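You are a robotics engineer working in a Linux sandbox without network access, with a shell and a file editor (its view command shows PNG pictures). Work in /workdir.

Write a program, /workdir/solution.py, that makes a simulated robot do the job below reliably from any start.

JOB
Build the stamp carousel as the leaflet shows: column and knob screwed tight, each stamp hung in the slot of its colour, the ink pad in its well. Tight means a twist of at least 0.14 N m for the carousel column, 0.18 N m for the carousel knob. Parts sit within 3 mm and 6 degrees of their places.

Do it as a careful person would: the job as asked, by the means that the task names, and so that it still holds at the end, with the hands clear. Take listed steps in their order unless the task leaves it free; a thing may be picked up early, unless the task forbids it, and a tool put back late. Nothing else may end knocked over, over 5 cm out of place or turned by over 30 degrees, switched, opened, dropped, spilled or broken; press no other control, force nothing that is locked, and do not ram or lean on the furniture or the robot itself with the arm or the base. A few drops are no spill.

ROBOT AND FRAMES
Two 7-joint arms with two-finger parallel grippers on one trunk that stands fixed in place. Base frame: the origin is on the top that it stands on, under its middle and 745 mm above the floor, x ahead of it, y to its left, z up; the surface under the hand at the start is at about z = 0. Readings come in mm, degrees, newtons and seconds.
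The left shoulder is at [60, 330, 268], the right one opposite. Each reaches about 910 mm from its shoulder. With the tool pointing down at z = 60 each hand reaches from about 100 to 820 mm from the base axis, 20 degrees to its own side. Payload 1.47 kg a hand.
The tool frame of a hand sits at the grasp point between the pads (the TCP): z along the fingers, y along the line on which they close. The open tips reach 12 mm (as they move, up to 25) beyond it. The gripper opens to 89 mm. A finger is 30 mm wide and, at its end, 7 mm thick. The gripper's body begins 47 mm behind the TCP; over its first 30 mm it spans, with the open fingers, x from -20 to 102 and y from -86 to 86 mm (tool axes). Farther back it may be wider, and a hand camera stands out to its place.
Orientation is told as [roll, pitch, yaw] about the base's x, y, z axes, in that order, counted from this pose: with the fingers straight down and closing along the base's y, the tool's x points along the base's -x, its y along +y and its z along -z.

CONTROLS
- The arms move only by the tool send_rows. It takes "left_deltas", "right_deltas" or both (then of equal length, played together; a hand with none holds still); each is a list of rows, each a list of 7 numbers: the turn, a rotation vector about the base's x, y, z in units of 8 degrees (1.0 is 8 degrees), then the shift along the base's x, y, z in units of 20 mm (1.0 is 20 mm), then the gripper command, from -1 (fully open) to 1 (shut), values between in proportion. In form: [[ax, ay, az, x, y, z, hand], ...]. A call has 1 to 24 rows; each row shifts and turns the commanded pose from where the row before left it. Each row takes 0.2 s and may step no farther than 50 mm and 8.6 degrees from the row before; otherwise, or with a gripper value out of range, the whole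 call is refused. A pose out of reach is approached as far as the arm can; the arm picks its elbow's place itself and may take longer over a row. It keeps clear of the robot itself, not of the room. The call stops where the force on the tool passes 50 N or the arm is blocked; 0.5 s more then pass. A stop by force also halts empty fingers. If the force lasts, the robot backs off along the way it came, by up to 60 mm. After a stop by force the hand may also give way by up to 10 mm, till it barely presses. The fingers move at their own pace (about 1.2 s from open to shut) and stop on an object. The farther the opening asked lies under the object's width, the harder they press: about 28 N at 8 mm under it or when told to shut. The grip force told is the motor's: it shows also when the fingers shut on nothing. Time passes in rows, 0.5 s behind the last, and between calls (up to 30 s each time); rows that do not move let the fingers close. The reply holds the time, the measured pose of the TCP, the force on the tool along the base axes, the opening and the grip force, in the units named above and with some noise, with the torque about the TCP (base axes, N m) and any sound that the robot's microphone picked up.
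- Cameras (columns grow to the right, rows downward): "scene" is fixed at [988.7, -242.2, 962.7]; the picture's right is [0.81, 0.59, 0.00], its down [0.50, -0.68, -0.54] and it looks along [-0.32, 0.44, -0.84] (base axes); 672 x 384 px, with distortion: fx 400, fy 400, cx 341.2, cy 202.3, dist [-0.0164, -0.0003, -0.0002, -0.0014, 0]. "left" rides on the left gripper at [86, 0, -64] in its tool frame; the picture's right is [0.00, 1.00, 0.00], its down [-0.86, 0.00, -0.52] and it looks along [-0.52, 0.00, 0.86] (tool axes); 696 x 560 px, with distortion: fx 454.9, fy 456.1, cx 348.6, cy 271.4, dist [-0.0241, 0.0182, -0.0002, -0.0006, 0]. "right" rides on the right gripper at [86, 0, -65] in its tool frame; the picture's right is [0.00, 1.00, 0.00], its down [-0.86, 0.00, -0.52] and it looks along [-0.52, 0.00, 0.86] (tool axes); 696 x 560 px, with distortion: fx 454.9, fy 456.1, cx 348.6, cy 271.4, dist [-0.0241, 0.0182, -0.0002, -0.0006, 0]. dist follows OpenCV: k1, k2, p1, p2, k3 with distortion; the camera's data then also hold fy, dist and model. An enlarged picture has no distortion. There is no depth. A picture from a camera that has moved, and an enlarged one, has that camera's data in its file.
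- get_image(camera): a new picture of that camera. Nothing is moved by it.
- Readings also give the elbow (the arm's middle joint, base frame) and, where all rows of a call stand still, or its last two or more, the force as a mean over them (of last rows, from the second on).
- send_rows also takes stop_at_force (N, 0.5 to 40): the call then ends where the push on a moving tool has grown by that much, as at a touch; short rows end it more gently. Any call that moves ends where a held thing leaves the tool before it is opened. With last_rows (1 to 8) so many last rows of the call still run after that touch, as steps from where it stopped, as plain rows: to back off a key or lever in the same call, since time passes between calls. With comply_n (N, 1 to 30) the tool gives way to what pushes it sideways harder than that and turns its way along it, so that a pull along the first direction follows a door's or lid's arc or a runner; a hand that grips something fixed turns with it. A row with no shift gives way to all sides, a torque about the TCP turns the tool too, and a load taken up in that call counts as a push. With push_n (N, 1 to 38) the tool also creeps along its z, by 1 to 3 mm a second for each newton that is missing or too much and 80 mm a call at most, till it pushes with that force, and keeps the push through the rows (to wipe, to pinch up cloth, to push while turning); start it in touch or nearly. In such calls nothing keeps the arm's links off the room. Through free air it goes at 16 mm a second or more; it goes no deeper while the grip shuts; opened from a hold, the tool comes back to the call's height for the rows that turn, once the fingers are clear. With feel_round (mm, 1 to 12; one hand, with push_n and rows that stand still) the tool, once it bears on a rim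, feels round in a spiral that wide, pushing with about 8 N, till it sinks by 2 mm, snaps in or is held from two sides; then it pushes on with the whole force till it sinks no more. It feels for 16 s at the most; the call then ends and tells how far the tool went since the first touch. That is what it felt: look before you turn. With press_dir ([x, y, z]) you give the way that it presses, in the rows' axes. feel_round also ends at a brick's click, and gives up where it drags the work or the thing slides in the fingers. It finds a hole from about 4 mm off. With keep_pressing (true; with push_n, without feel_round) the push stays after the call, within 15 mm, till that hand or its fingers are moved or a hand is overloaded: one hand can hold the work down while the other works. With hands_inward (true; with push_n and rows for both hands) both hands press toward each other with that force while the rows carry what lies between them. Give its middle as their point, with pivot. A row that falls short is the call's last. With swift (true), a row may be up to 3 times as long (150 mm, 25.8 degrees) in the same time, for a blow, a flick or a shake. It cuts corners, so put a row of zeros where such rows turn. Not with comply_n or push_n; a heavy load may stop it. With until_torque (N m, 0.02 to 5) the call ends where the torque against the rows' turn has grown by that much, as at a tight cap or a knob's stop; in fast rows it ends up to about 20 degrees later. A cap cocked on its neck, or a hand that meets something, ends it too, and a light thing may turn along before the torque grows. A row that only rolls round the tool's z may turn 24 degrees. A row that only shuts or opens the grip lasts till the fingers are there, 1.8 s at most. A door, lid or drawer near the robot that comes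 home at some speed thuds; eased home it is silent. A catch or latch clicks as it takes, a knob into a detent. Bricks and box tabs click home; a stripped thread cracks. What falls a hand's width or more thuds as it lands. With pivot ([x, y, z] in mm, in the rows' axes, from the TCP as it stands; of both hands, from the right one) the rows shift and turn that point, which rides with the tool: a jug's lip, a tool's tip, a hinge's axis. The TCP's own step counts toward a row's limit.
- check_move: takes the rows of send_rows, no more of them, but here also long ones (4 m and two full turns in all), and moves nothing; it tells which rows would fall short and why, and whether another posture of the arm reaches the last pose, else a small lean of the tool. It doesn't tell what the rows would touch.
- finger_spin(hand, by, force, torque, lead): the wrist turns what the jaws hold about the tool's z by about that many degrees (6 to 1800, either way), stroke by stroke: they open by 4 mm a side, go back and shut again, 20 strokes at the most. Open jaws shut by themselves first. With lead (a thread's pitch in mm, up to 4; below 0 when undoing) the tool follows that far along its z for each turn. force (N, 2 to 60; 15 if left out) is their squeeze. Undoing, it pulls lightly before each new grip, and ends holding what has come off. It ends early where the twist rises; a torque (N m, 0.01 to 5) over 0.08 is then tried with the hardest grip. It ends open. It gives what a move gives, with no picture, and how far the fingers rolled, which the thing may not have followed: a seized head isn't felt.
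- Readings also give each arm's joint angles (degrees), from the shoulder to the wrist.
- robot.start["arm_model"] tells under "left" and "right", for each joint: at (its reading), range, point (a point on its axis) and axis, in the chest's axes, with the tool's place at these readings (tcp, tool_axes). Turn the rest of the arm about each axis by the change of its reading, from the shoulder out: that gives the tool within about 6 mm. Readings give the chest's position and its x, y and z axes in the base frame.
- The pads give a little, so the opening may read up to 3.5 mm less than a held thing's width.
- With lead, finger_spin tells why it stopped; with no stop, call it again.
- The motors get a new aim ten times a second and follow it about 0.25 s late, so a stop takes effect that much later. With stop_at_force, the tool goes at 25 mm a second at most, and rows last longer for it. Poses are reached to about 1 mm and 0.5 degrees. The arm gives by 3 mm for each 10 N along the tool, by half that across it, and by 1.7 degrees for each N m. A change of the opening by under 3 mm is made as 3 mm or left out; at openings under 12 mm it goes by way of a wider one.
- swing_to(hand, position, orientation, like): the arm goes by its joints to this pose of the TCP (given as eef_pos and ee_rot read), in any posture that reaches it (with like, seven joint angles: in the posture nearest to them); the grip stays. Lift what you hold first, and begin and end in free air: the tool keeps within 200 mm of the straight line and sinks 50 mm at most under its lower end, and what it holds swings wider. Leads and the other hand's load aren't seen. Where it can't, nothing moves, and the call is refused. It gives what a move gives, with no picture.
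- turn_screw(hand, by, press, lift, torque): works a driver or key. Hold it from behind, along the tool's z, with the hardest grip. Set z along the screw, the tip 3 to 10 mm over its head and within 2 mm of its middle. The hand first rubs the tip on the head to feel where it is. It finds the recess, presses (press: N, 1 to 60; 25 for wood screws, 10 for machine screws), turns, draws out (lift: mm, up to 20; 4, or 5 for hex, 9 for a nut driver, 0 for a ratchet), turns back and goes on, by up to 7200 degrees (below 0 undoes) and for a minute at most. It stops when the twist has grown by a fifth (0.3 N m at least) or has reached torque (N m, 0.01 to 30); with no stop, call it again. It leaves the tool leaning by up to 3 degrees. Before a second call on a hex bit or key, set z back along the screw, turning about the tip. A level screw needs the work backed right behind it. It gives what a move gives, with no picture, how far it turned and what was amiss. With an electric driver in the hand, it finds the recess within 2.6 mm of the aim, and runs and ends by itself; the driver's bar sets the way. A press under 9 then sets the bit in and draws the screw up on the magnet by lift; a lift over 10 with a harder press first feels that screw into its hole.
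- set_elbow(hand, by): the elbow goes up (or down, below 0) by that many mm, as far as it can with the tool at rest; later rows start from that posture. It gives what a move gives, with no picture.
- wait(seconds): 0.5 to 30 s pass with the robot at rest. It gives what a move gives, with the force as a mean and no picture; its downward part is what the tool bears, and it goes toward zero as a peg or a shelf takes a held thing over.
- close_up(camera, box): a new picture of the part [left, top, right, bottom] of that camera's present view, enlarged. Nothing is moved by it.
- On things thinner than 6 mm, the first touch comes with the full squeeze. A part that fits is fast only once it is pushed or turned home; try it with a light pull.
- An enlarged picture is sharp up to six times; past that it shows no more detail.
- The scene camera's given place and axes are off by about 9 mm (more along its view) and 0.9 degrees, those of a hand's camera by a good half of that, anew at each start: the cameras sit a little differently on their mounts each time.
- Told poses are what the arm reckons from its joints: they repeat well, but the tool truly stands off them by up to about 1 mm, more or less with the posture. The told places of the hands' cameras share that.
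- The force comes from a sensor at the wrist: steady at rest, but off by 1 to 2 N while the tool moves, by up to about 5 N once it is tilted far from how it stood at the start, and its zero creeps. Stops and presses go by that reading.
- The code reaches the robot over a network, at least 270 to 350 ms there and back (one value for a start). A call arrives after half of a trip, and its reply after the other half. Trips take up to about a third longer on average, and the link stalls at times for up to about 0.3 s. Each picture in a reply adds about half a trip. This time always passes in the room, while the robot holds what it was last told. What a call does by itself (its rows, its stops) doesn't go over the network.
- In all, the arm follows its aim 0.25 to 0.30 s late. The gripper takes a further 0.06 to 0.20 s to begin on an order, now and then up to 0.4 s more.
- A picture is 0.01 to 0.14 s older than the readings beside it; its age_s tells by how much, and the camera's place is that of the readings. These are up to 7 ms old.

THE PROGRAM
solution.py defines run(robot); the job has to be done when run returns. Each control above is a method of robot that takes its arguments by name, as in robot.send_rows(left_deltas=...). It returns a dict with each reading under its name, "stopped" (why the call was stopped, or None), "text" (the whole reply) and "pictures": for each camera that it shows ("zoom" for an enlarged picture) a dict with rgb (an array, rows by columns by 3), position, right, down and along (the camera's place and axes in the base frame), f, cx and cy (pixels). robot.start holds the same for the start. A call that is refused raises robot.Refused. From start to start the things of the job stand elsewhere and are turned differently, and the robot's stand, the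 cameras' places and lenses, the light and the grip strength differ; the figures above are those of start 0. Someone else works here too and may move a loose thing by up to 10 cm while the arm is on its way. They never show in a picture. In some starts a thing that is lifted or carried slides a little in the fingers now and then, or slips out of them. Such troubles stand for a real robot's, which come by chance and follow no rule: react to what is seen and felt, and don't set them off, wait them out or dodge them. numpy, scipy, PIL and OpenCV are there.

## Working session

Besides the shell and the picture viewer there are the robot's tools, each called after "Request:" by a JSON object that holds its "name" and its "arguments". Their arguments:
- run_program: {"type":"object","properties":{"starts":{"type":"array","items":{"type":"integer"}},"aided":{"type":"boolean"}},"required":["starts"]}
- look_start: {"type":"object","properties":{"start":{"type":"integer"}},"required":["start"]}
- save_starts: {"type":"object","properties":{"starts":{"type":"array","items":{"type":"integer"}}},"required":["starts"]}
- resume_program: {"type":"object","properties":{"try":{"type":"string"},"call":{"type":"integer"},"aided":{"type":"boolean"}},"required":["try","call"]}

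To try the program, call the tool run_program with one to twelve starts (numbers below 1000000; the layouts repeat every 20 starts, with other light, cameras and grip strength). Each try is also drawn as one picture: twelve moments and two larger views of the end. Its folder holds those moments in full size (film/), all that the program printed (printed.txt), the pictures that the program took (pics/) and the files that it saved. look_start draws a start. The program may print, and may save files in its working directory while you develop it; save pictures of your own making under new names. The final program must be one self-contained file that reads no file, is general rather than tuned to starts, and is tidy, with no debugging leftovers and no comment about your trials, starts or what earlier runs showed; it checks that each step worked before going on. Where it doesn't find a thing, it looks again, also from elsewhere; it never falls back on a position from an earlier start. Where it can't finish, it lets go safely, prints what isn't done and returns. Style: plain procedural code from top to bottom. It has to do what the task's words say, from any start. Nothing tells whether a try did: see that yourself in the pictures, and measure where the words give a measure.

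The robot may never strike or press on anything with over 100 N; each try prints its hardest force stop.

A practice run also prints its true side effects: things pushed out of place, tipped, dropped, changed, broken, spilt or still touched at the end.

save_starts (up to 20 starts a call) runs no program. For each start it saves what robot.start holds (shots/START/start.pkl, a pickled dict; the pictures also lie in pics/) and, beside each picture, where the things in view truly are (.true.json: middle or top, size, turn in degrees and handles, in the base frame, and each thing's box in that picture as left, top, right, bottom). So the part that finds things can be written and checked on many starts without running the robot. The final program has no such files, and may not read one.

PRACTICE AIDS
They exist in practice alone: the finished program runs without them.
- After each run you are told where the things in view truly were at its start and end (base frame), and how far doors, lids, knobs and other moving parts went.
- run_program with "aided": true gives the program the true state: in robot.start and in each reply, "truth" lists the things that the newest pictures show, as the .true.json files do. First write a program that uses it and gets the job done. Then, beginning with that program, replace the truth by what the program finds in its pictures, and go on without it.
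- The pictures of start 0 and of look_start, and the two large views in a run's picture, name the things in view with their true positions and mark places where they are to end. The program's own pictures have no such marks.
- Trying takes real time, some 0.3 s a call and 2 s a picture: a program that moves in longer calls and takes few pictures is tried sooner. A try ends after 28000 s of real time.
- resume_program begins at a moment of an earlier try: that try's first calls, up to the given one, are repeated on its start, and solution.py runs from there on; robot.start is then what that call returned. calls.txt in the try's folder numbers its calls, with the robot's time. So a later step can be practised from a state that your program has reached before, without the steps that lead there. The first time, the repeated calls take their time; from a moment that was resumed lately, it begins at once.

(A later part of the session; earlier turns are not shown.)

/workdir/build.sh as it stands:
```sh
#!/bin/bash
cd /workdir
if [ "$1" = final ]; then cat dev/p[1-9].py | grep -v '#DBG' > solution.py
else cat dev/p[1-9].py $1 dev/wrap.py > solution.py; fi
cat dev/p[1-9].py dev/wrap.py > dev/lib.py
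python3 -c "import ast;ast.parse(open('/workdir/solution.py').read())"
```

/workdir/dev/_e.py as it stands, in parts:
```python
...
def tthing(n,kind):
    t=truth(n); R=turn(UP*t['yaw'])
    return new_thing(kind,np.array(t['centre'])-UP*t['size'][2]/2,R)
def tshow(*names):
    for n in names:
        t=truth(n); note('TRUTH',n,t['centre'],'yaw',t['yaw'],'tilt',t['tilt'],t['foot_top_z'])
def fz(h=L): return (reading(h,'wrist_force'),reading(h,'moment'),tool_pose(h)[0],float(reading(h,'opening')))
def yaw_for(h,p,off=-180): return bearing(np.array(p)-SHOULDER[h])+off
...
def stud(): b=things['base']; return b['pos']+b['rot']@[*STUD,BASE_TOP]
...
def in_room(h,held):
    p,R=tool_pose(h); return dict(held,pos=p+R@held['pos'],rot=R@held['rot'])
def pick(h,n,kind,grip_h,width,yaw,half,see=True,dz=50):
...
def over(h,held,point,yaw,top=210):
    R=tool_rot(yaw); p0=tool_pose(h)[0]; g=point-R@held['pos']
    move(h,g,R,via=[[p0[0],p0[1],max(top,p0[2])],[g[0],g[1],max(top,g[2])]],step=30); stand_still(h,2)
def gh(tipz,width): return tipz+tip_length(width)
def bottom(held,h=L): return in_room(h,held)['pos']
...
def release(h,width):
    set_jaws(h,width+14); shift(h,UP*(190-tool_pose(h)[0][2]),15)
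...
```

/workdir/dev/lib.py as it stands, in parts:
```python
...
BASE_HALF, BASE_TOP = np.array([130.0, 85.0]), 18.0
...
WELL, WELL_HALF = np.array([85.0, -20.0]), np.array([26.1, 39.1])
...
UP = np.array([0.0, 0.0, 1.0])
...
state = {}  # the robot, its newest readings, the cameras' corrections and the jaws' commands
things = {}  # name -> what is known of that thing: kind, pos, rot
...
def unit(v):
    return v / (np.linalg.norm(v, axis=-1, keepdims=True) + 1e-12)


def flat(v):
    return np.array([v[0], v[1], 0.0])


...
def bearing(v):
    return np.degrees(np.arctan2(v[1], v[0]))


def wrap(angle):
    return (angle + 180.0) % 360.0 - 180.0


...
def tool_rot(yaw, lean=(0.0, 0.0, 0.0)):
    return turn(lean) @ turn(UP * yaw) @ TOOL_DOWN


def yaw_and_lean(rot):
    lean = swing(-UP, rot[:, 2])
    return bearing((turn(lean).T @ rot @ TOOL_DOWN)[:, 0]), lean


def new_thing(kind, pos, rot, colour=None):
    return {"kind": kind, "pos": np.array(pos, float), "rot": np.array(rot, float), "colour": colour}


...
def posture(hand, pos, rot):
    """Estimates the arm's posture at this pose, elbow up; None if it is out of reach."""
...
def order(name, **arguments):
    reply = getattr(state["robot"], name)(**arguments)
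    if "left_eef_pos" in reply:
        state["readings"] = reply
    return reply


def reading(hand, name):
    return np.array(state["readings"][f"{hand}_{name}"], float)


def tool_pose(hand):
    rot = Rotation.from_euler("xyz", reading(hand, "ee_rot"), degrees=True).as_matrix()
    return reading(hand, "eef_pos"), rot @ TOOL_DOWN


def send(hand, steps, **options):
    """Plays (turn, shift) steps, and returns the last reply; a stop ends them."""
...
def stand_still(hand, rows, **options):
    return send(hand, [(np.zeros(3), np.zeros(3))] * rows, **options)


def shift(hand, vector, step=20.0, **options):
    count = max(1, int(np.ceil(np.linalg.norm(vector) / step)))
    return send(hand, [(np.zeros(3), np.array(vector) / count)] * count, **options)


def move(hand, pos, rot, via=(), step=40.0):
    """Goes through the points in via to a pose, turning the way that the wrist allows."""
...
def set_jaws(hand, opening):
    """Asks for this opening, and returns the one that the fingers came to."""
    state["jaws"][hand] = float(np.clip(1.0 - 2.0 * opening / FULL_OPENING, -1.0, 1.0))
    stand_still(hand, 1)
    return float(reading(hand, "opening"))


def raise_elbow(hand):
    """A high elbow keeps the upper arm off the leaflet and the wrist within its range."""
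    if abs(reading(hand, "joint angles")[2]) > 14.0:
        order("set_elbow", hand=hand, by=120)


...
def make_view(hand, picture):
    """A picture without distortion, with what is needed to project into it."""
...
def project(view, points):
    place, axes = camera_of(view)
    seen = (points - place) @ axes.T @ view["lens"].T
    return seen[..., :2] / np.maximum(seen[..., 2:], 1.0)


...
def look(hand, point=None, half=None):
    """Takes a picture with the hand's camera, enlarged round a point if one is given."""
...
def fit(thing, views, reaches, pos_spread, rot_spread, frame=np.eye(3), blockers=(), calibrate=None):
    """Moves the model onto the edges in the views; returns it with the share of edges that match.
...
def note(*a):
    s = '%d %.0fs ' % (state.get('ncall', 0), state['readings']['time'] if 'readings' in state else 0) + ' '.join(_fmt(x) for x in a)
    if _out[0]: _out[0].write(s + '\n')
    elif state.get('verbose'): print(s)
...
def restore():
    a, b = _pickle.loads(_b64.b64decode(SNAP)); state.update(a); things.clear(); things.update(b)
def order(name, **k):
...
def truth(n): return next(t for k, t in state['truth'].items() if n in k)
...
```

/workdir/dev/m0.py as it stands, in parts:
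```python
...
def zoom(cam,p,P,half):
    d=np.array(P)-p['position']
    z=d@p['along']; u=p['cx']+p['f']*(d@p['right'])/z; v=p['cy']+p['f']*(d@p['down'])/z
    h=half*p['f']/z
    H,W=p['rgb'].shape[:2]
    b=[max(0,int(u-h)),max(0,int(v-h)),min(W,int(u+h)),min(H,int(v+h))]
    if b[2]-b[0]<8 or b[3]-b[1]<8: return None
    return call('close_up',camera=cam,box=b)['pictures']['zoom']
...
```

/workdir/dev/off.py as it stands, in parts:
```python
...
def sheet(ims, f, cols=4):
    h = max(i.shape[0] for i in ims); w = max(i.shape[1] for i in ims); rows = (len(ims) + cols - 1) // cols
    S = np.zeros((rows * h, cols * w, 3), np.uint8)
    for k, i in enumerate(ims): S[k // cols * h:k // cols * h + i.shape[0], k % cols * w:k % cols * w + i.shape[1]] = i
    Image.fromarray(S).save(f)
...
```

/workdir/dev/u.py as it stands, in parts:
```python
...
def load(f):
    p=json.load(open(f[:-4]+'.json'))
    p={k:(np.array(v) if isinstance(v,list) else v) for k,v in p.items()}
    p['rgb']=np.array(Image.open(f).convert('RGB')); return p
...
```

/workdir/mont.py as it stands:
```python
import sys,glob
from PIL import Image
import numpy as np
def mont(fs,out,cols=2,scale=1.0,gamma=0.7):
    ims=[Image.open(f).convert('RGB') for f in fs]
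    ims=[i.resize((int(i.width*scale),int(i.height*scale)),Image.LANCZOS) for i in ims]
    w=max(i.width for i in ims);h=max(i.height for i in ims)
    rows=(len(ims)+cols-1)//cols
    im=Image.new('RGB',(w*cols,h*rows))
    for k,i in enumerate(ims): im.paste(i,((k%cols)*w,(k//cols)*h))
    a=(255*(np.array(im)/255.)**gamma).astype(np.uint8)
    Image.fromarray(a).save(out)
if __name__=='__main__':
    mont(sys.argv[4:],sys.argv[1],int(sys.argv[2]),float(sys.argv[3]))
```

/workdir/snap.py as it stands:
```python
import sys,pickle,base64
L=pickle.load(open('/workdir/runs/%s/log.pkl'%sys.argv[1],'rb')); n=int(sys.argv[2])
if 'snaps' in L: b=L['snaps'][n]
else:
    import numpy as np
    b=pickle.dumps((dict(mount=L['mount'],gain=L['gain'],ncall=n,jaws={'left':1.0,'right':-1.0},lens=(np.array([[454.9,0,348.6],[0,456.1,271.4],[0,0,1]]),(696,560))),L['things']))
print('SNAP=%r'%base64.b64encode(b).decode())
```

View /workdir/v/a.png

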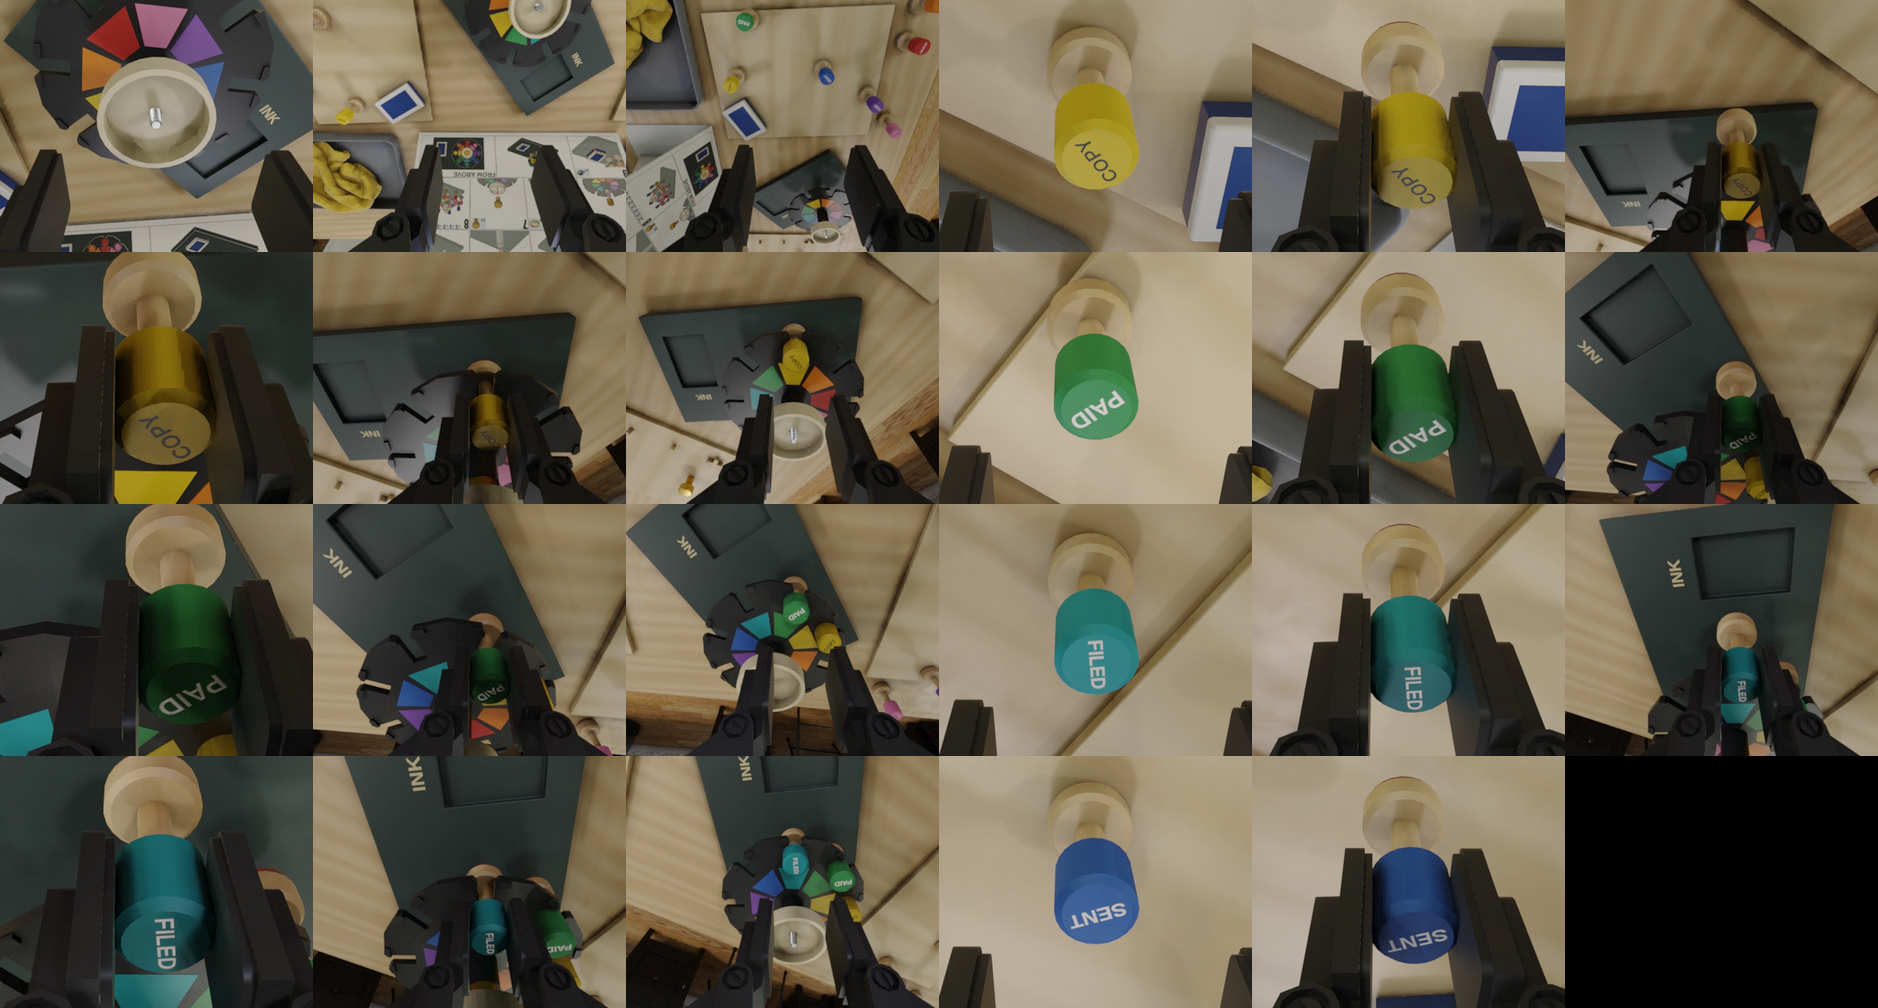

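```bash
cd /workdir
cat > dev/e7.py <<'EOF'
def main():
    restore(); s=stud()
    move(L,np.array([560,100,300.]),tool_rot(-90)); look(L)
    n='knob'; c=truth(n)['centre']
    held=pick(L,n,'knob',gh(17,28),28,yaw_for(L,c,-180),25)
    over(L,held,s+UP*135,yaw_for(L,s,-180),220); v=look(L,s+UP*119,30)
    col=new_thing('column',s,np.eye(3)); th=in_room(L,held); dish=new_thing('dish',s+UP*103,np.eye(3))
    f,m=fit(col,[v],(2,1,.5),(2,2,.3),(.1,.1,3),blockers=[th,dish]); f2,m2=fit(dish,[v],(2,1,.5),(2,2,.3),(.1,.1,3),blockers=[th,col]); note(f,m,f2,m2,th)
    shift(L,flat(f2['pos']-th['pos'])-UP*8)
    r=shift(L,-UP*22,2,stop_at_force=4); note('knob down',bottom(held),fz()); look(L,bottom(held),34); tshow('knob')
    r=stand_still(L,4,push_n=8,feel_round=2); note('feel',bottom(held),fz()); look(L,bottom(held),34); tshow('knob')
    for k in range(3):
        r=order('finger_spin',hand=L,by=720,lead=1.0,force=20,torque=0.15); note('spin',fz()); look(L,s+UP*120,25); tshow('knob','column')
        if r['stopped'] or 'twist' in r['text']: break
    set_jaws(L,0)
    for k in range(8):
        r=send(L,[(-UP*1.5,np.zeros(3))]*2+[(UP*0,UP*0)]*3); note(k,fz()[1]*100,yaw_and_lean(tool_pose(L)[1])[0],fz()[3],truth('knob')['yaw'],truth('column')['yaw'])
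    release(L,28); shift(L,UP*60); move(L,np.array([520,500,300.]),tool_rot(-90)); look(L)
    n='pad tin'; th=tthing(n,'pad'); y=truth(n)['yaw']; yaw=min((y,y+180),key=lambda a:abs(wrap(a-yaw_for(L,th['pos']))))
    held=pick(L,n,'pad',gh(12,77),77,yaw,55)
    b=things['base']; well=b['pos']+b['rot']@[*WELL,BASE_TOP]; yaw=bearing(b['rot'][:,0])+180; note('well',posture(L,well+UP*40,tool_rot(yaw))['roll'])
    over(L,held,well+UP*150,yaw,230); shift(L,-UP*135); v=look(L); look(L,well,50)
    b,m=fit(b,[v],(3,2,1),(2,2,.1),(.01,.01,1)); note(b,m,in_room(L,held))
    shift(L,-UP*27,1.5,stop_at_force=4); note('down',bottom(held),fz()); look(L); tshow(n)
    r=stand_still(L,4,push_n=8,feel_round=2); note('feel',bottom(held),fz()); look(L); tshow(n)
    release(L,75); look(L); tshow(n,'carousel base')
EOF
(cat dev/x0.py dev/e7.py; python3 snap.py 014_start19 186) > dev/_e.py && ./build.sh dev/_e.py
```

```text
(no output)
```

Request:
{"name": "resume_program", "arguments": {"try": "014_start19", "call": 186, "aided": true}}

```text
start 19: the program ran to its end; ended at 606 s after 54 calls; force stops 0; side effects: none; picture: runs/016_start19/film.png
truly, at the start (base frame, mm): stamp carousel base middle [559.0, 245.0, 16.0], turned -142.0 degrees; bearing ring middle [590.0, 20.0, 21.0], turned 0.0 degrees; red office stamp middle [709.0, 620.0, 30.0], turned 74.0 degrees; orange office stamp middle [715.0, 674.0, 30.0], turned -2.0 degrees; yellow office stamp middle [426.0, 562.0, 38.0], turned 68.0 degrees; green office stamp middle [456.0, 652.0, 38.0], turned 167.0 degrees; teal office stamp middle [556.0, 708.0, 30.0], turned -138.0 degrees; blue office stamp middle [575.0, 576.0, 38.0], turned 133.0 degrees; purple office stamp middle [662.0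, 528.0, 38.0], turned 142.0 degrees; pink office stamp middle [714.0, 470.0, 30.0], turned 48.0 degrees; slotted wheel middle [481.0, -174.0, 22.0], turned 80.0 degrees; spacer sleeve middle [510.0, 20.0, 16.0], turned 0.0 degrees; clip dish middle [657.0, -111.0, 15.0], turned -5.0 degrees; blue ink pad tin middle [433.0, 474.0, 18.0], turned -149.0 degrees; carousel column middle [435.0, 20.0, 67.0], turned 0.0 degrees; carousel knob middle [688.0, -47.0, 24.0], turned -178.0 degrees
truly, at the end (base frame, mm): stamp carousel base middle [559.0, 245.0, 16.0], turned -142.0 degrees; red office stamp middle [709.0, 620.0, 30.0], turned 74.0 degrees; orange office stamp middle [715.0, 674.0, 30.0], turned -2.0 degrees; yellow office stamp middle [426.0, 562.0, 38.0], turned 68.0 degrees; green office stamp middle [456.0, 652.0, 38.0], turned 167.0 degrees; teal office stamp middle [556.0, 708.0, 30.0], turned -138.0 degrees; blue office stamp middle [575.0, 576.0, 38.0], turned 133.0 degrees; purple office stamp middle [662.0, 528.0, 38.0], turned 142.0 degrees; pink office stamp middle [714.0, 470.0, 30.0], turned 48.0 degrees; slotted wheel middle [595.0, 272.0, 90.0], turned 123.0 degrees; spacer sleeve middle [595.0, 272.0, 112.0], turned 16.0 degrees; clip dish middle [595.0, 272.0, 128.0], turned 44.0 degrees; blue ink pad tin middle [480.0, 209.0, 22.0], turned 39.0 degrees; carousel column middle [595.0, 272.0, 78.0], turned 39.0 degrees; carousel knob middle [569.0, -62.0, 24.0], turned -173.0 degrees; stamp carousel leaflet middle [262.0, 241.0, 133.0], turned 90.0 degrees
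```

```bash
cd /workdir && grep -v ' move ' runs/016_start19/out.txt | cut -c1-300;  python3 mont.py v/a.png 6 0.45 $(ls runs/016_start19/pics/*.png | tail -18)
```

```text
191 491s seen <knob  [569.4 -59.3 7.7] ax[-0.011  0.005  1.   ] yaw-174.0> 0.91
193 495s open 27.60 [[-0.5 0.0 -0.1] [0.0 -0.1 0.0] [569.2 -58.9 49.2] 27.60]
194 497s    >> send_rows stopped in row 3 (left hand): the held thing left the tool; the commanded pose is now the measured one
196 498s held <knob  [0.3 0.2 41.5] ax[-0.008  0.003 -1.   ] yaw136.7> -> <knob  [0.3 0.2 41.5] ax[-0.008  0.003 -1.   ] yaw136.7> 0.00
199 504s <column  [595.0 272.6 18.0] ax[ 0. -0.  1.] yaw-0.0> 0.87 <dish  [594.5 272.3 122.1] ax[-0.001 -0.     1.   ] yaw-0.0> 1.00 <knob  [594.9 272.6 153.2] ax[-0.013 -0.001  1.   ] yaw-142.9>
201 509s knob down [594.4 272.6 123.4] [[-0.1 0.3 -0.5] [-0.1 0.0 0.0] [594.0 272.9 164.9] 0.00]
202 509s TRUTH knob [569.00 -62.00 24.00] yaw -173.00 tilt 0 [8.00 40.00]
203 527s    >> send_rows the left tool went since the first touch: [-1.9, -1.4, -0.1]
203 527s feel [593.9 271.1 119.3] [[0.5 0.2 7.9] [-0.0 -0.1 0.0] [593.2 271.4 160.8] 0.00]
204 527s TRUTH knob [569.00 -62.00 24.00] yaw -173.00 tilt 0 [8.00 40.00]
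205 530s    >> finger_spin fingers rolled: 0.0 | strokes: 0 | stopped: the jaws are shut, and hold nothing
205 530s spin [[-0.2 0.0 0.4] [-0.0 -0.0 0.0] [591.0 271.8 160.8] 0.00]
206 530s TRUTH knob [569.00 -62.00 24.00] yaw -173.00 tilt 0 [8.00 40.00]
206 530s TRUTH column [595.00 272.00 78.00] yaw 39.00 tilt 0 [18.00 137.00]
208 534s 0 [-5.0 -5.0 1.0] 171.20 0.00 -173.00 39.00
209 536s 1 [-8.0 -4.0 1.0] 168.30 0.00 -173.00 39.00
210 538s 2 [-5.0 -3.0 1.0] 164.90 0.00 -173.00 39.00
211 539s 3 [-14.0 -2.0 1.0] 162.00 0.00 -173.00 39.00
212 541s 4 [-6.0 0.0 0.0] 159.10 0.00 -173.00 39.00
213 543s 5 [-1.0 -10.0 0.0] 155.90 0.00 -173.00 39.00
214 545s 6 [-6.0 -1.0 1.0] 153.10 0.00 -173.00 39.00
215 547s 7 [-6.0 -9.0 -1.0] 150.20 0.00 -173.00 39.00
223 560s seen <pad  [432.8 474.1 9.0] ax[0.001 0.    1.   ] yaw-149.3> 1.00
225 565s open 76.80 [[-0.4 0.4 -0.1] [-0.1 -0.0 0.0] [432.5 473.9 37.7] 76.80]
228 568s held <pad  [0.5 -0.0 28.7] ax[-0.002  0.    -1.   ] yaw-179.6> -> <pad  [1.0 0.3 28.4] ax[-0.002  0.001 -1.   ] yaw-179.8> 1.00
228 568s well -126.26
233 577s <base  [559.3 245.9 0.1] ax[ 0. -0.  1.] yaw-142.4> 0.55 <pad  [480.1 209.0 33.6] ax[0.003 0.004 1.   ] yaw37.7>
234 582s    >> send_rows stopped in row 16 (left hand): the force on the tool changed by as much as was asked; the commanded pose now lies on the row's line, as far along as the tool got
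234 582s down [480.6 209.0 13.4] [[-0.3 0.1 0.4] [-0.0 -0.0 0.0] [481.6 209.4 41.8] 76.80]
235 582s TRUTH pad tin [481.00 209.00 22.00] yaw 38.00 tilt 0 [12.00 32.00]
236 600s    >> send_rows the left tool went since the first touch: [-0.3, 0.1, -1.5]
236 600s feel [480.0 209.8 11.8] [[4.2 0.8 -5.7] [-0.1 -0.1 -0.5] [481.3 209.7 40.2] 77.20]
237 600s TRUTH pad tin [480.00 209.00 23.00] yaw 39.00 tilt 0 [13.00 33.00]
240 606s TRUTH pad tin [480.00 209.00 22.00] yaw 39.00 tilt 0 [12.00 32.00]
240 606s TRUTH carousel base [559.00 245.00 16.00] yaw -142.00 tilt 0 [0.00 32.00]
240 606s real 278.46 cpu 0.68
```

```bash
cd /workdir && python3 - <<'EOF'
import pickle
L=pickle.load(open('/workdir/runs/016_start19/log.pkl','rb'))
for i,l in enumerate(L['log'][:12]):
    print(i+187,l[0],l[2]['time'],l[2]['left_eef_pos'],l[2]['left_opening'],l[2]['left_grip_force'],l[2]['left_wrist_force'],[(t['centre'],t['tilt'],t['yaw']) for t in l[3] or [] if 'knob' in t['name']], l[2]['stopped'])
EOF
```

```text
187 send_rows 485.1 [560.6, 99.7, 299.3] 52.0 0.1 [-0.4, 0.3, -0.2] [([570.0, -60.0, 24.0], 0, -174.0)] None
188 get_image 485.1 [560.6, 99.7, 299.3] 52.0 0.1 [-0.4, 0.3, -0.2] [([570.0, -60.0, 24.0], 0, -174.0)] None
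189 send_rows 489.7 [569.3, -60.9, 100.4] 52.0 0.1 [-0.3, -0.2, 0.0] [([570.0, -60.0, 24.0], 0, -174.0)] None
190 send_rows 491.0 [568.6, -60.2, 100.3] 52.0 0.0 [-0.7, 0.1, -0.4] [([570.0, -60.0, 24.0], 0, -174.0)] None
191 close_up 491.0 [568.6, -60.2, 100.3] 52.0 0.0 [-0.7, 0.1, -0.4] [([570.0, -60.0, 24.0], 0, -174.0)] None
192 send_rows 493.5 [569.3, -59.0, 49.0] 51.6 0.1 [-0.3, 0.3, -0.1] [([570.0, -60.0, 24.0], 0, -174.0)] None
193 send_rows 495.1 [569.2, -58.9, 49.2] 27.6 26.9 [-0.5, 0.0, -0.1] [([570.0, -60.0, 24.0], 0, -174.0)] None
194 send_rows 496.9 [569.7, -58.6, 79.1] 0.0 9.1 [-0.2, 0.4, -0.3] [([569.0, -63.0, 24.0], 3, -173.0)] stopped in row 3 (left hand): the held thing left the tool; the commanded pose is now the measured one
195 send_rows 498.1 [569.6, -58.7, 78.9] 0.0 22.1 [-0.2, 0.3, -0.5] [([569.0, -62.0, 24.0], 0, -173.0)] None
196 close_up 498.1 [569.6, -58.7, 78.9] 0.0 22.1 [-0.2, 0.3, -0.5] [([569.0, -62.0, 24.0], 0, -173.0)] None
197 send_rows 503.0 [595.2, 273.3, 195.3] 0.0 21.2 [-0.3, 0.0, 0.0] [([569.0, -62.0, 24.0], 0, -173.0)] None
198 send_rows 504.3 [594.4, 272.9, 194.7] 0.0 21.9 [0.0, 0.0, 0.1] [([569.0, -62.0, 24.0], 0, -173.0)] None
```

View /workdir/v/a.png

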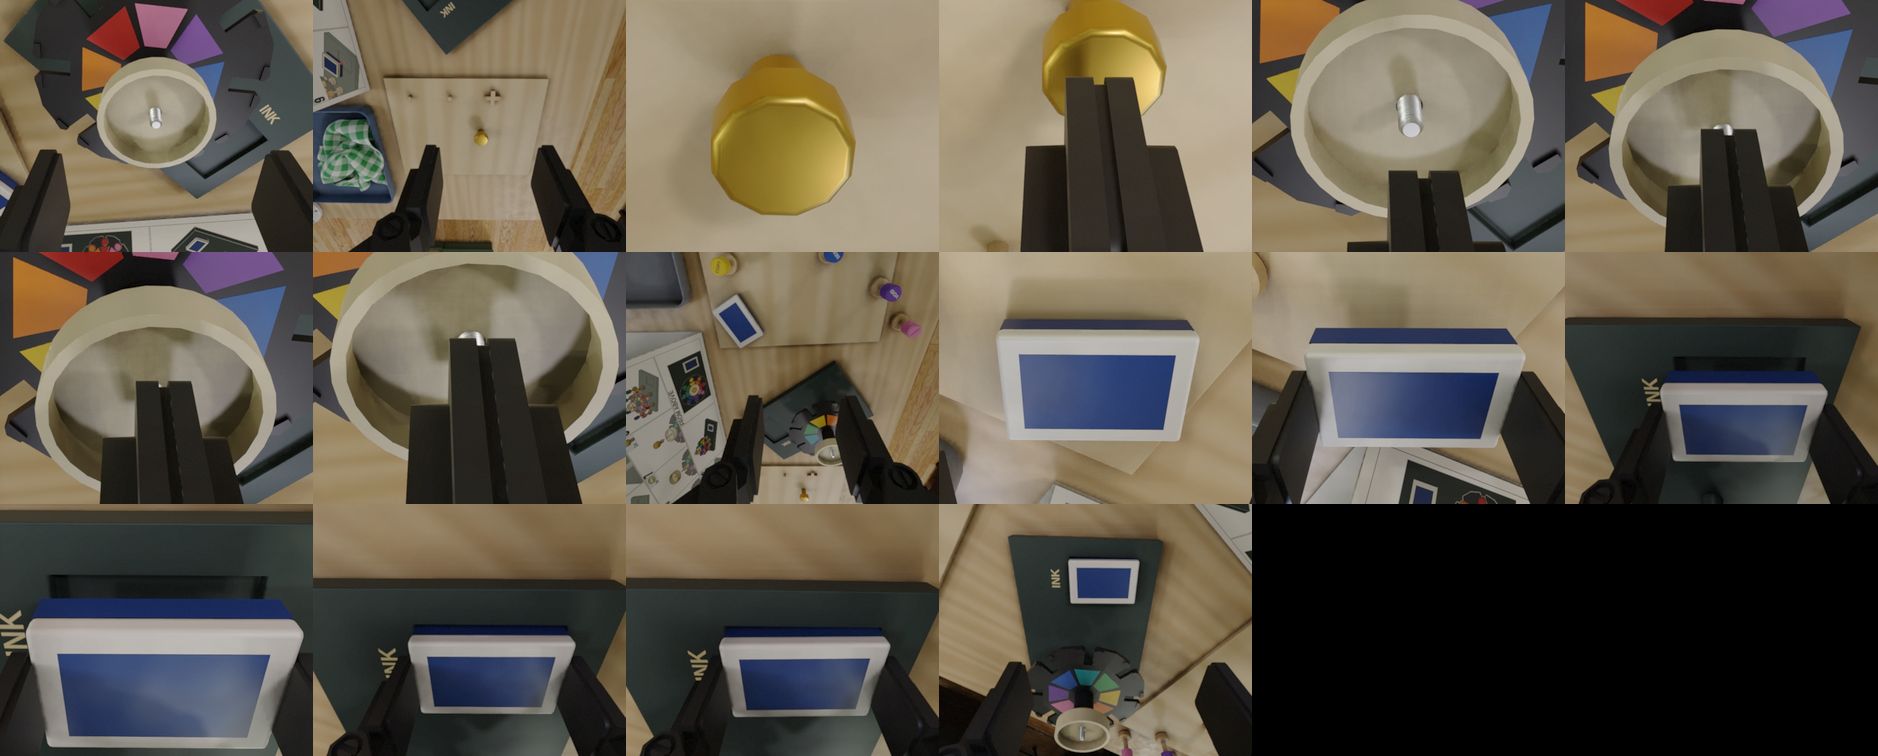

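```bash
cd /workdir
cat > dev/e7.py <<'EOF'
def main():
    restore(); s=stud()
    move(L,np.array([560,100,300.]),tool_rot(-90)); look(L)
    for k in range(4):
        n='knob'; c=truth(n)['centre']; tshow(n)
        held=pick(L,n,'knob',gh(17,28),28,yaw_for(L,c,-180),25)
        if reading(L,'opening')>20: break
        set_jaws(L,60); shift(L,UP*100); look(L)
    over(L,held,s+UP*135,yaw_for(L,s,-180),220); v=look(L,s+UP*119,30)
    col=new_thing('column',s,np.eye(3)); th=in_room(L,held); dish=new_thing('dish',s+UP*103,np.eye(3))
    f,m=fit(col,[v],(2,1,.5),(2,2,.3),(.1,.1,3),blockers=[th,dish]); f2,m2=fit(dish,[v],(2,1,.5),(2,2,.3),(.1,.1,3),blockers=[th,col]); note(f,m,f2,m2,th)
    shift(L,flat(f2['pos']-th['pos'])-UP*8)
    r=shift(L,-UP*22,2,stop_at_force=4); note('knob down',bottom(held),fz()); look(L,bottom(held),34); tshow('knob')
    r=stand_still(L,4,push_n=8,feel_round=2); note('feel',bottom(held),fz()); look(L,bottom(held),34); tshow('knob')
    for k in range(3):
        r=order('finger_spin',hand=L,by=720,lead=1.0,force=20,torque=0.15); note('spin',fz()); look(L,s+UP*120,25); tshow('knob','column')
        if r['stopped'] or 'twist' in r['text']: break
    set_jaws(L,0)
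    for k in range(8):
        r=send(L,[(-UP*1.5,np.zeros(3))]*2+[(UP*0,UP*0)]*3); note(k,fz()[1]*100,yaw_and_lean(tool_pose(L)[1])[0],fz()[3],truth('knob')['yaw'],truth('column')['yaw'])
    release(L,28)
EOF
(cat dev/x0.py dev/e7.py; python3 snap.py 014_start19 186) > dev/_e.py && ./build.sh dev/_e.py
```

```text
(no output)
```

Request:
{"name": "resume_program", "arguments": {"try": "014_start19", "call": 186, "aided": true}}

```text
start 19: the program ran to its end; ended at 703 s after 35 calls; force stops 0; side effects: none; picture: runs/017_start19/film.png
truly, at the start (base frame, mm): stamp carousel base middle [559.0, 245.0, 16.0], turned -142.0 degrees; bearing ring middle [590.0, 20.0, 21.0], turned 0.0 degrees; red office stamp middle [709.0, 620.0, 30.0], turned 74.0 degrees; orange office stamp middle [715.0, 674.0, 30.0], turned -2.0 degrees; yellow office stamp middle [426.0, 562.0, 38.0], turned 68.0 degrees; green office stamp middle [456.0, 652.0, 38.0], turned 167.0 degrees; teal office stamp middle [556.0, 708.0, 30.0], turned -138.0 degrees; blue office stamp middle [575.0, 576.0, 38.0], turned 133.0 degrees; purple office stamp middle [662.0, 528.0, 38.0], turned 142.0 degrees; pink office stamp middle [714.0, 470.0, 30.0], turned 48.0 degrees; slotted wheel middle [481.0, -174.0, 22.0], turned 80.0 degrees; spacer sleeve middle [510.0, 20.0, 16.0], turned 0.0 degrees; clip dish middle [657.0, -111.0, 15.0], turned -5.0 degrees; blue ink pad tin middle [433.0, 474.0, 18.0], turned -149.0 degrees; carousel column middle [435.0, 20.0, 67.0], turned 0.0 degrees; carousel knob middle [688.0, -47.0, 24.0], turned -178.0 degrees
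truly, at the end (base frame, mm): stamp carousel base middle [559.0, 245.0, 16.0], turned -142.0 degrees; red office stamp middle [709.0, 620.0, 30.0], turned 74.0 degrees; orange office stamp middle [715.0, 674.0, 30.0], turned -2.0 degrees; green office stamp middle [456.0, 652.0, 38.0], turned 167.0 degrees; teal office stamp middle [556.0, 708.0, 30.0], turned -138.0 degrees; blue office stamp middle [575.0, 576.0, 38.0], turned 133.0 degrees; purple office stamp middle [662.0, 528.0, 38.0], turned 142.0 degrees; pink office stamp middle [714.0, 470.0, 30.0], turned 48.0 degrees; slotted wheel middle [595.0, 272.0, 90.0], turned 123.0 degrees; clip dish middle [594.0, 272.0, 128.0], turned 43.0 degrees; blue ink pad tin middle [433.0, 474.0, 18.0], turned -149.0 degrees; carousel column middle [595.0, 272.0, 78.0], turned 39.0 degrees; carousel knob middle [595.0, 272.0, 141.0], turned -156.0 degrees; stamp board middle [533.0, 546.0, 4.0], turned 92.0 degrees; stamp carousel leaflet middle [262.0, 241.0, 133.0], turned 90.0 degrees; carousel parts board middle [540.0, -65.0, 10.0], turned 90.0 degrees
```

```bash
cd /workdir && grep -v ' move ' runs/017_start19/out.txt | cut -c1-300;  python3 mont.py v/a.png 5 0.45 $(ls runs/017_start19/pics/*.png | tail -10)
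```

```text
188 485s TRUTH knob [570.00 -60.00 24.00] yaw -174.00 tilt 0 [8.00 40.00]
191 491s seen <knob  [569.7 -59.2 7.7] ax[-0.01   0.004  1.   ] yaw-174.0> 0.89
193 495s open 27.60 [[-0.5 0.4 -0.1] [-0.1 -0.1 0.0] [568.9 -59.3 49.5] 27.60]
196 498s held <knob  [0.6 -0.6 41.8] ax[-0.012  0.004 -1.   ] yaw136.7> -> <knob  [0.8 0.1 40.9] ax[-0.015  0.01  -1.   ] yaw136.6> 0.87
199 504s <column  [594.4 272.8 18.0] ax[-0.  0.  1.] yaw0.0> 0.65 <dish  [594.7 272.1 122.3] ax[-0. -0.  1.] yaw0.0> 0.92 <knob  [595.4 273.4 153.4] ax[-0.023 -0.009  1.   ] yaw-142.8>
201 508s    >> send_rows stopped in row 9 (left hand): the force on the tool changed by as much as was asked; the commanded pose now lies on the row's line, as far along as the tool got
201 508s knob down [594.8 272.5 131.6] [[-0.3 0.0 -0.3] [-0.0 -0.1 0.0] [593.7 272.6 172.5] 27.60]
202 508s TRUTH knob [595.00 272.00 147.00] yaw -143.00 tilt 0 [131.00 163.00]
203 526s    >> send_rows the left tool went since the first touch: [-0.2, 0.2, -0.2]
203 526s feel [594.8 272.7 131.4] [[0.5 -0.7 6.9] [0.1 -0.1 0.0] [593.6 272.7 172.3] 27.60]
204 526s TRUTH knob [595.00 272.00 147.00] yaw -144.00 tilt 0 [131.00 163.00]
205 569s    >> finger_spin fingers rolled: 720.0 | strokes: 5
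205 569s spin [[-0.4 -0.1 -0.3] [0.0 -0.0 0.0] [595.0 272.8 170.8] 41.20]
206 569s TRUTH knob [595.00 272.00 145.00] yaw -137.00 tilt 0 [129.00 161.00]
206 569s TRUTH column [595.00 272.00 78.00] yaw 39.00 tilt 0 [18.00 137.00]
207 630s    >> finger_spin fingers rolled: 720.0 | strokes: 6
207 630s spin [[-0.4 0.8 0.0] [-0.1 -0.1 0.0] [594.7 272.8 170.0] 41.60]
208 630s TRUTH knob [595.00 272.00 143.00] yaw -137.00 tilt 0 [127.00 159.00]
208 630s TRUTH column [595.00 272.00 78.00] yaw 39.00 tilt 0 [18.00 137.00]
209 683s    >> finger_spin fingers rolled: 720.0 | strokes: 6
209 683s spin [[-0.5 0.9 0.1] [-0.2 -0.1 0.0] [594.7 272.2 169.1] 41.60]
210 683s TRUTH knob [595.00 272.00 141.00] yaw -137.00 tilt 0 [125.00 157.00]
210 683s TRUTH column [595.00 272.00 78.00] yaw 39.00 tilt 0 [18.00 137.00]
212 687s 0 [-18.0 -5.0 9.0] 175.29 27.20 -140.00 39.00
213 689s 1 [-15.0 5.0 17.0] 172.49 27.20 -142.00 39.00
214 691s 2 [-16.0 -5.0 18.0] 169.59 27.20 -145.00 39.00
215 693s 3 [-15.0 -7.0 21.0] 166.49 27.20 -149.00 39.00
216 694s 4 [-13.0 -2.0 25.0] 163.59 27.20 -151.00 39.00
217 696s 5 [-8.0 -3.0 26.0] 160.80 27.60 -153.00 39.00
218 698s 6 [-10.0 -1.0 28.0] 157.60 27.60 -154.00 39.00
219 700s 7 [-6.0 -4.0 27.0] 154.69 27.60 -156.00 39.00
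221 703s real 454.58 cpu 0.51
```

```bash
cd /workdir
cat > dev/e7.py <<'EOF'
def main():
    move(Rr,np.array([430,-420,350.]),tool_rot(-200))
    p=state['robot'].start['pictures']['scene']; C=np.array(p['position']); A=np.array([p['right'],p['down'],p['along']])
    c=np.array([600,300,330.]); v=unit(c-C); z=unit(np.cross(v,UP)); z=z*np.sign(-z[1])
    z=unit(z*.8+.6*np.cross(v,z)*np.sign(-np.cross(v,z)[2]))
    move(L,np.array([520,400,350.]),tool_rot(-180)); raise_elbow(L)
    x=np.cross(v,z); x=x*np.sign(x[2])
    for k,(xx,ops) in enumerate(((x,(22,)),(-v,(22,36,72,89)))):
        R=np.c_[xx,np.cross(z,xx),z]; pos=c+z*80; note(z,posture(L,pos,R)); move(L,pos,R)
        for o in ops:
            set_jaws(L,o); q=(c-C)@A.T; u=np.array([p['cx'],p['cy']])+p['f']*q[:2]/q[2]
            order('close_up',camera='scene',box=[int(u[0]-90),int(u[1]-90),int(u[0]+90),int(u[1]+90)])
EOF
(cat dev/x0.py dev/e7.py) > dev/_e.py && ./build.sh dev/_e.py; python3 -c "
import json,glob
seen=set()
for s in range(20):
  for f in glob.glob('/workdir/shots/%d/pics/*.true.json'%s):
    for t in json.load(open(f))['things']:
        if any(k in t['name'] for k in ('leaflet','board','tray')) and (s,t['name']) not in seen: seen.add((s,t['name'])); print(s,{k:v for k,v in t.items() if k!='box'})
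" | head; python3 - <<'EOF'
import pickle,glob
for d in sorted(glob.glob('/workdir/runs/0*/log.pkl')):
    seen={}
    L=pickle.load(open(d,'rb'))
    if not isinstance(L,dict) or 'log' not in L: continue
    for l in L['log']:
        if len(l)<4: continue
        for t in l[3] or []:
            if not any(k in t['name'] for k in ('office','ring','wheel','sleeve','dish','knob','column','pad','base')): seen.setdefault(t['name'],(t['centre'],t.get('size'),t.get('yaw'),t.get('tilt')))
    print(d[14:26],seen)
EOF
```

```text
008_start1/l {}
008_start10/ {}
008_start13/ {}
008_start16/ {}
008_start19/ {}
008_start2/l {}
008_start4/l {}
008_start8/l {}
009_start19/ {}
010_start19/ {}
011_start19/ {'stamp board': ([533.0, 546.0, 4.0], [240.0, 300.0, 8.0], 92.0, 0), 'stamp carousel leaflet': ([262.0, 241.0, 133.0], [420.0, 193.0, 265.0], 90.0, 0)}
012_start19/ {'stamp board': ([533.0, 546.0, 4.0], [240.0, 300.0, 8.0], 92.0, 0), 'stamp carousel leaflet': ([262.0, 241.0, 133.0], [420.0, 193.0, 265.0], 90.0, 0)}
013_start19/ {'stamp board': ([533.0, 546.0, 4.0], [240.0, 300.0, 8.0], 92.0, 0), 'stamp carousel leaflet': ([262.0, 241.0, 133.0], [420.0, 193.0, 265.0], 90.0, 0)}
014_start19/ {'stamp board': ([533.0, 546.0, 4.0], [240.0, 300.0, 8.0], 92.0, 0), 'stamp carousel leaflet': ([262.0, 241.0, 133.0], [420.0, 193.0, 265.0], 90.0, 0), 'carousel parts board': ([540.0, -65.0, 10.0], [240.0, 300.0, 20.0], 90.0, 0), 'blanket': ([277.0, -130.0, 22.0], None, None, None)}
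015_start19/ {'stamp carousel leaflet': ([262.0, 241.0, 133.0], [420.0, 193.0, 265.0], 90.0, 0), 'stamp board': ([533.0, 546.0, 4.0], [240.0, 300.0, 8.0], 92.0, 0)}
016_start19/ {'carousel parts board': ([540.0, -65.0, 10.0], [240.0, 300.0, 20.0], 90.0, 0), 'stamp carousel leaflet': ([262.0, 241.0, 133.0], [420.0, 193.0, 265.0], 90.0, 0), 'blanket': ([277.0, -130.0, 22.0], None, None, None), 'blue felt basket': ([242.0, -135.0, 15.0], [270.0, 226.0, 30.0], 90.0, 0), 'stamp board': ([533.0, 546.0, 4.0], [240.0, 300.0, 8.0], 92.0, 0), 'grey felt basket': ([242.0, 675.0, 15.0], [350.0, 226.0, 30.0], 90.0, 0)}
017_start19/ {'carousel parts board': ([540.0, -65.0, 10.0], [240.0, 300.0, 20.0], 90.0, 0), 'stamp carousel leaflet': ([262.0, 241.0, 133.0], [420.0, 193.0, 265.0], 90.0, 0), 'blanket': ([277.0, -130.0, 22.0], None, None, None), 'blue felt basket': ([242.0, -135.0, 15.0], [270.0, 226.0, 30.0], 90.0, 0), 'stamp board': ([533.0, 546.0, 4.0], [240.0, 300.0, 8.0], 92.0, 0)}
```

Request:
{"name": "run_program", "arguments": {"starts": [0], "aided": true}}

```text
start 0: the program ran to its end; ended at 33 s after 16 calls; force stops 0; side effects: none; picture: runs/018_start0/film.png
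truly, at the start (base frame, mm): stamp carousel base middle [540.0, 200.0, 16.0], turned 14.0 degrees; bearing ring middle [590.0, 20.0, 21.0], turned 0.0 degrees; red office stamp middle [514.0, 671.0, 38.0], turned 34.0 degrees; orange office stamp middle [712.0, 521.0, 30.0], turned -7.0 degrees; yellow office stamp middle [437.0, 673.0, 38.0], turned -40.0 degrees; green office stamp middle [708.0, 667.0, 30.0], turned -165.0 degrees; teal office stamp middle [754.0, 565.0, 13.0], turned -73.0 degrees; blue office stamp middle [499.0, 523.0, 38.0], turned -56.0 degrees; purple office stamp middle [580.0, 673.0, 38.0], turned 159.0 degrees; pink office stamp middle [552.0, 542.0, 38.0], turned 40.0 degrees; slotted wheel middle [472.0, -103.0, 22.0], turned 100.0 degrees; spacer sleeve middle [654.0, -38.0, 16.0], turned -65.0 degrees; clip dish middle [610.0, -121.0, 15.0], turned 68.0 degrees; blue ink pad tin middle [417.0, 579.0, 18.0], turned -110.0 degrees; carousel column middle [435.0, 20.0, 67.0], turned 0.0 degrees; carousel knob middle [718.0, -182.0, 16.0], turned 54.0 degrees
truly, at the end (base frame, mm): stamp carousel base middle [540.0, 200.0, 16.0], turned 14.0 degrees; bearing ring middle [590.0, 20.0, 21.0], turned 0.0 degrees; red office stamp middle [514.0, 671.0, 38.0], turned 34.0 degrees; orange office stamp middle [712.0, 521.0, 30.0], turned -7.0 degrees; yellow office stamp middle [437.0, 673.0, 38.0], turned -40.0 degrees; green office stamp middle [708.0, 667.0, 30.0], turned -165.0 degrees; teal office stamp middle [754.0, 565.0, 13.0], turned -73.0 degrees; blue office stamp middle [499.0, 523.0, 38.0], turned -56.0 degrees; purple office stamp middle [580.0, 673.0, 38.0], turned 159.0 degrees; pink office stamp middle [552.0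, 542.0, 38.0], turned 40.0 degrees; slotted wheel middle [472.0, -103.0, 22.0], turned 100.0 degrees; spacer sleeve middle [654.0, -38.0, 16.0], turned -65.0 degrees; clip dish middle [610.0, -121.0, 15.0], turned 68.0 degrees; blue ink pad tin middle [417.0, 579.0, 18.0], turned -110.0 degrees; carousel column middle [435.0, 20.0, 67.0], turned 0.0 degrees; carousel knob middle [718.0, -182.0, 16.0], turned 54.0 degrees
```

```bash
cd /workdir && cat runs/018_start0/out.txt | cut -c1-330; cat > dev/t9.py <<'EOF'
from off import *
d='/workdir/runs/018_start0'; L=pickle.load(open(d+'/log.pkl','rb')); files=sorted(glob.glob(d+'/pics/*zoom.png'))
state.update(mount={'left':np.zeros(6)},gain={'left':np.ones(3,np.float32)})
ims=[]
for k,l in enumerate([l for l in L['log'] if l[0]=='close_up']):
    state['readings']=l[2]; v=make_view('left',dict(l[4]['zoom'],rgb=np.array(Image.open(files[k]).convert('RGB'))))
    p,R=v['tool']; u=np.arange(-130,130,.5); w=np.arange(-330,50,.5); U,W=np.meshgrid(u,w)
    P=p+U[...,None]*R[:,0 if k==0 else 1]+W[...,None]*R[:,2]
    im=cv2.remap(v['rgb'],project(v,P).astype(np.float32),None,cv2.INTER_CUBIC); im=(255*(np.clip(im,0,255)/255)**.5).astype(np.uint8)
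    for a in range(-120,130,20): im[::6,(a+130)*2]=(255,0,0) if a==0 else (0,255,255); cv2.putText(im,str(a),((a+130)*2-12,755),0,.35,(255,255,0))
    for a in range(-320,50,20): im[(a+330)*2,::6]=(255,0,0) if a==0 else (0,255,255); cv2.putText(im,str(a),(0,(a+330)*2),0,.35,(255,255,0))
    ims.append(im)
sheet([ims[i] for i in (0,1,3,4)],'/workdir/v/a.png',4)
EOF
cd dev; python3 t9.py
```

```text
2 7s move right [430.0 -420.0 350.0] err [-0.7 -0.8 -0.4] j [-20.8 -19.0 5.7 116.1 1.9 82.8 4.6] est [-18.84 82.84 -6.33]
3 12s move left [520.0 400.0 350.0] err [-0.3 -0.7 0.8] j [-19.7 -2.7 10.8 99.9 0.5 82.7 -9.3] est [-2.54 82.72 -8.65]
3 12s [-0.4 -0.8 -0.4] {'elbow': array([263.16519508, 372.34366886, 481.43900116]), 'wrist': array([604.95412428, 443.57928198, 443.39619235]), 'bearing': np.float64(11.773042223196965), 'stoop': np.float64(33.99593806581797), 'bend': np.float64(113.10431642073691), 'roll': np.float64(-176.6390644321417)}
5 20s move left [567.2 235.9 295.2] err [-1.0 1.3 0.3] j [-33.8 37.2 33.0 76.8 35.6 104.5 -168.7] est [34.00 113.10 -176.64]
7 22s [-0.4 -0.8 -0.4] {'elbow': array([263.16519508, 372.34366886, 481.43900116]), 'wrist': array([604.95412428, 443.57928198, 443.39619235]), 'bearing': np.float64(11.773042223196965), 'stoop': np.float64(33.99593806581797), 'bend': np.float64(113.10431642073691), 'roll': np.float64(-86.63906443213499)}
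8 26s move left [567.2 235.9 295.2] err [-0.1 0.6 0.4] j [-25.4 35.1 20.1 76.0 41.5 107.8 -82.0] est [34.00 113.10 -86.64]
16 32s real 37.33 cpu 0.10
```

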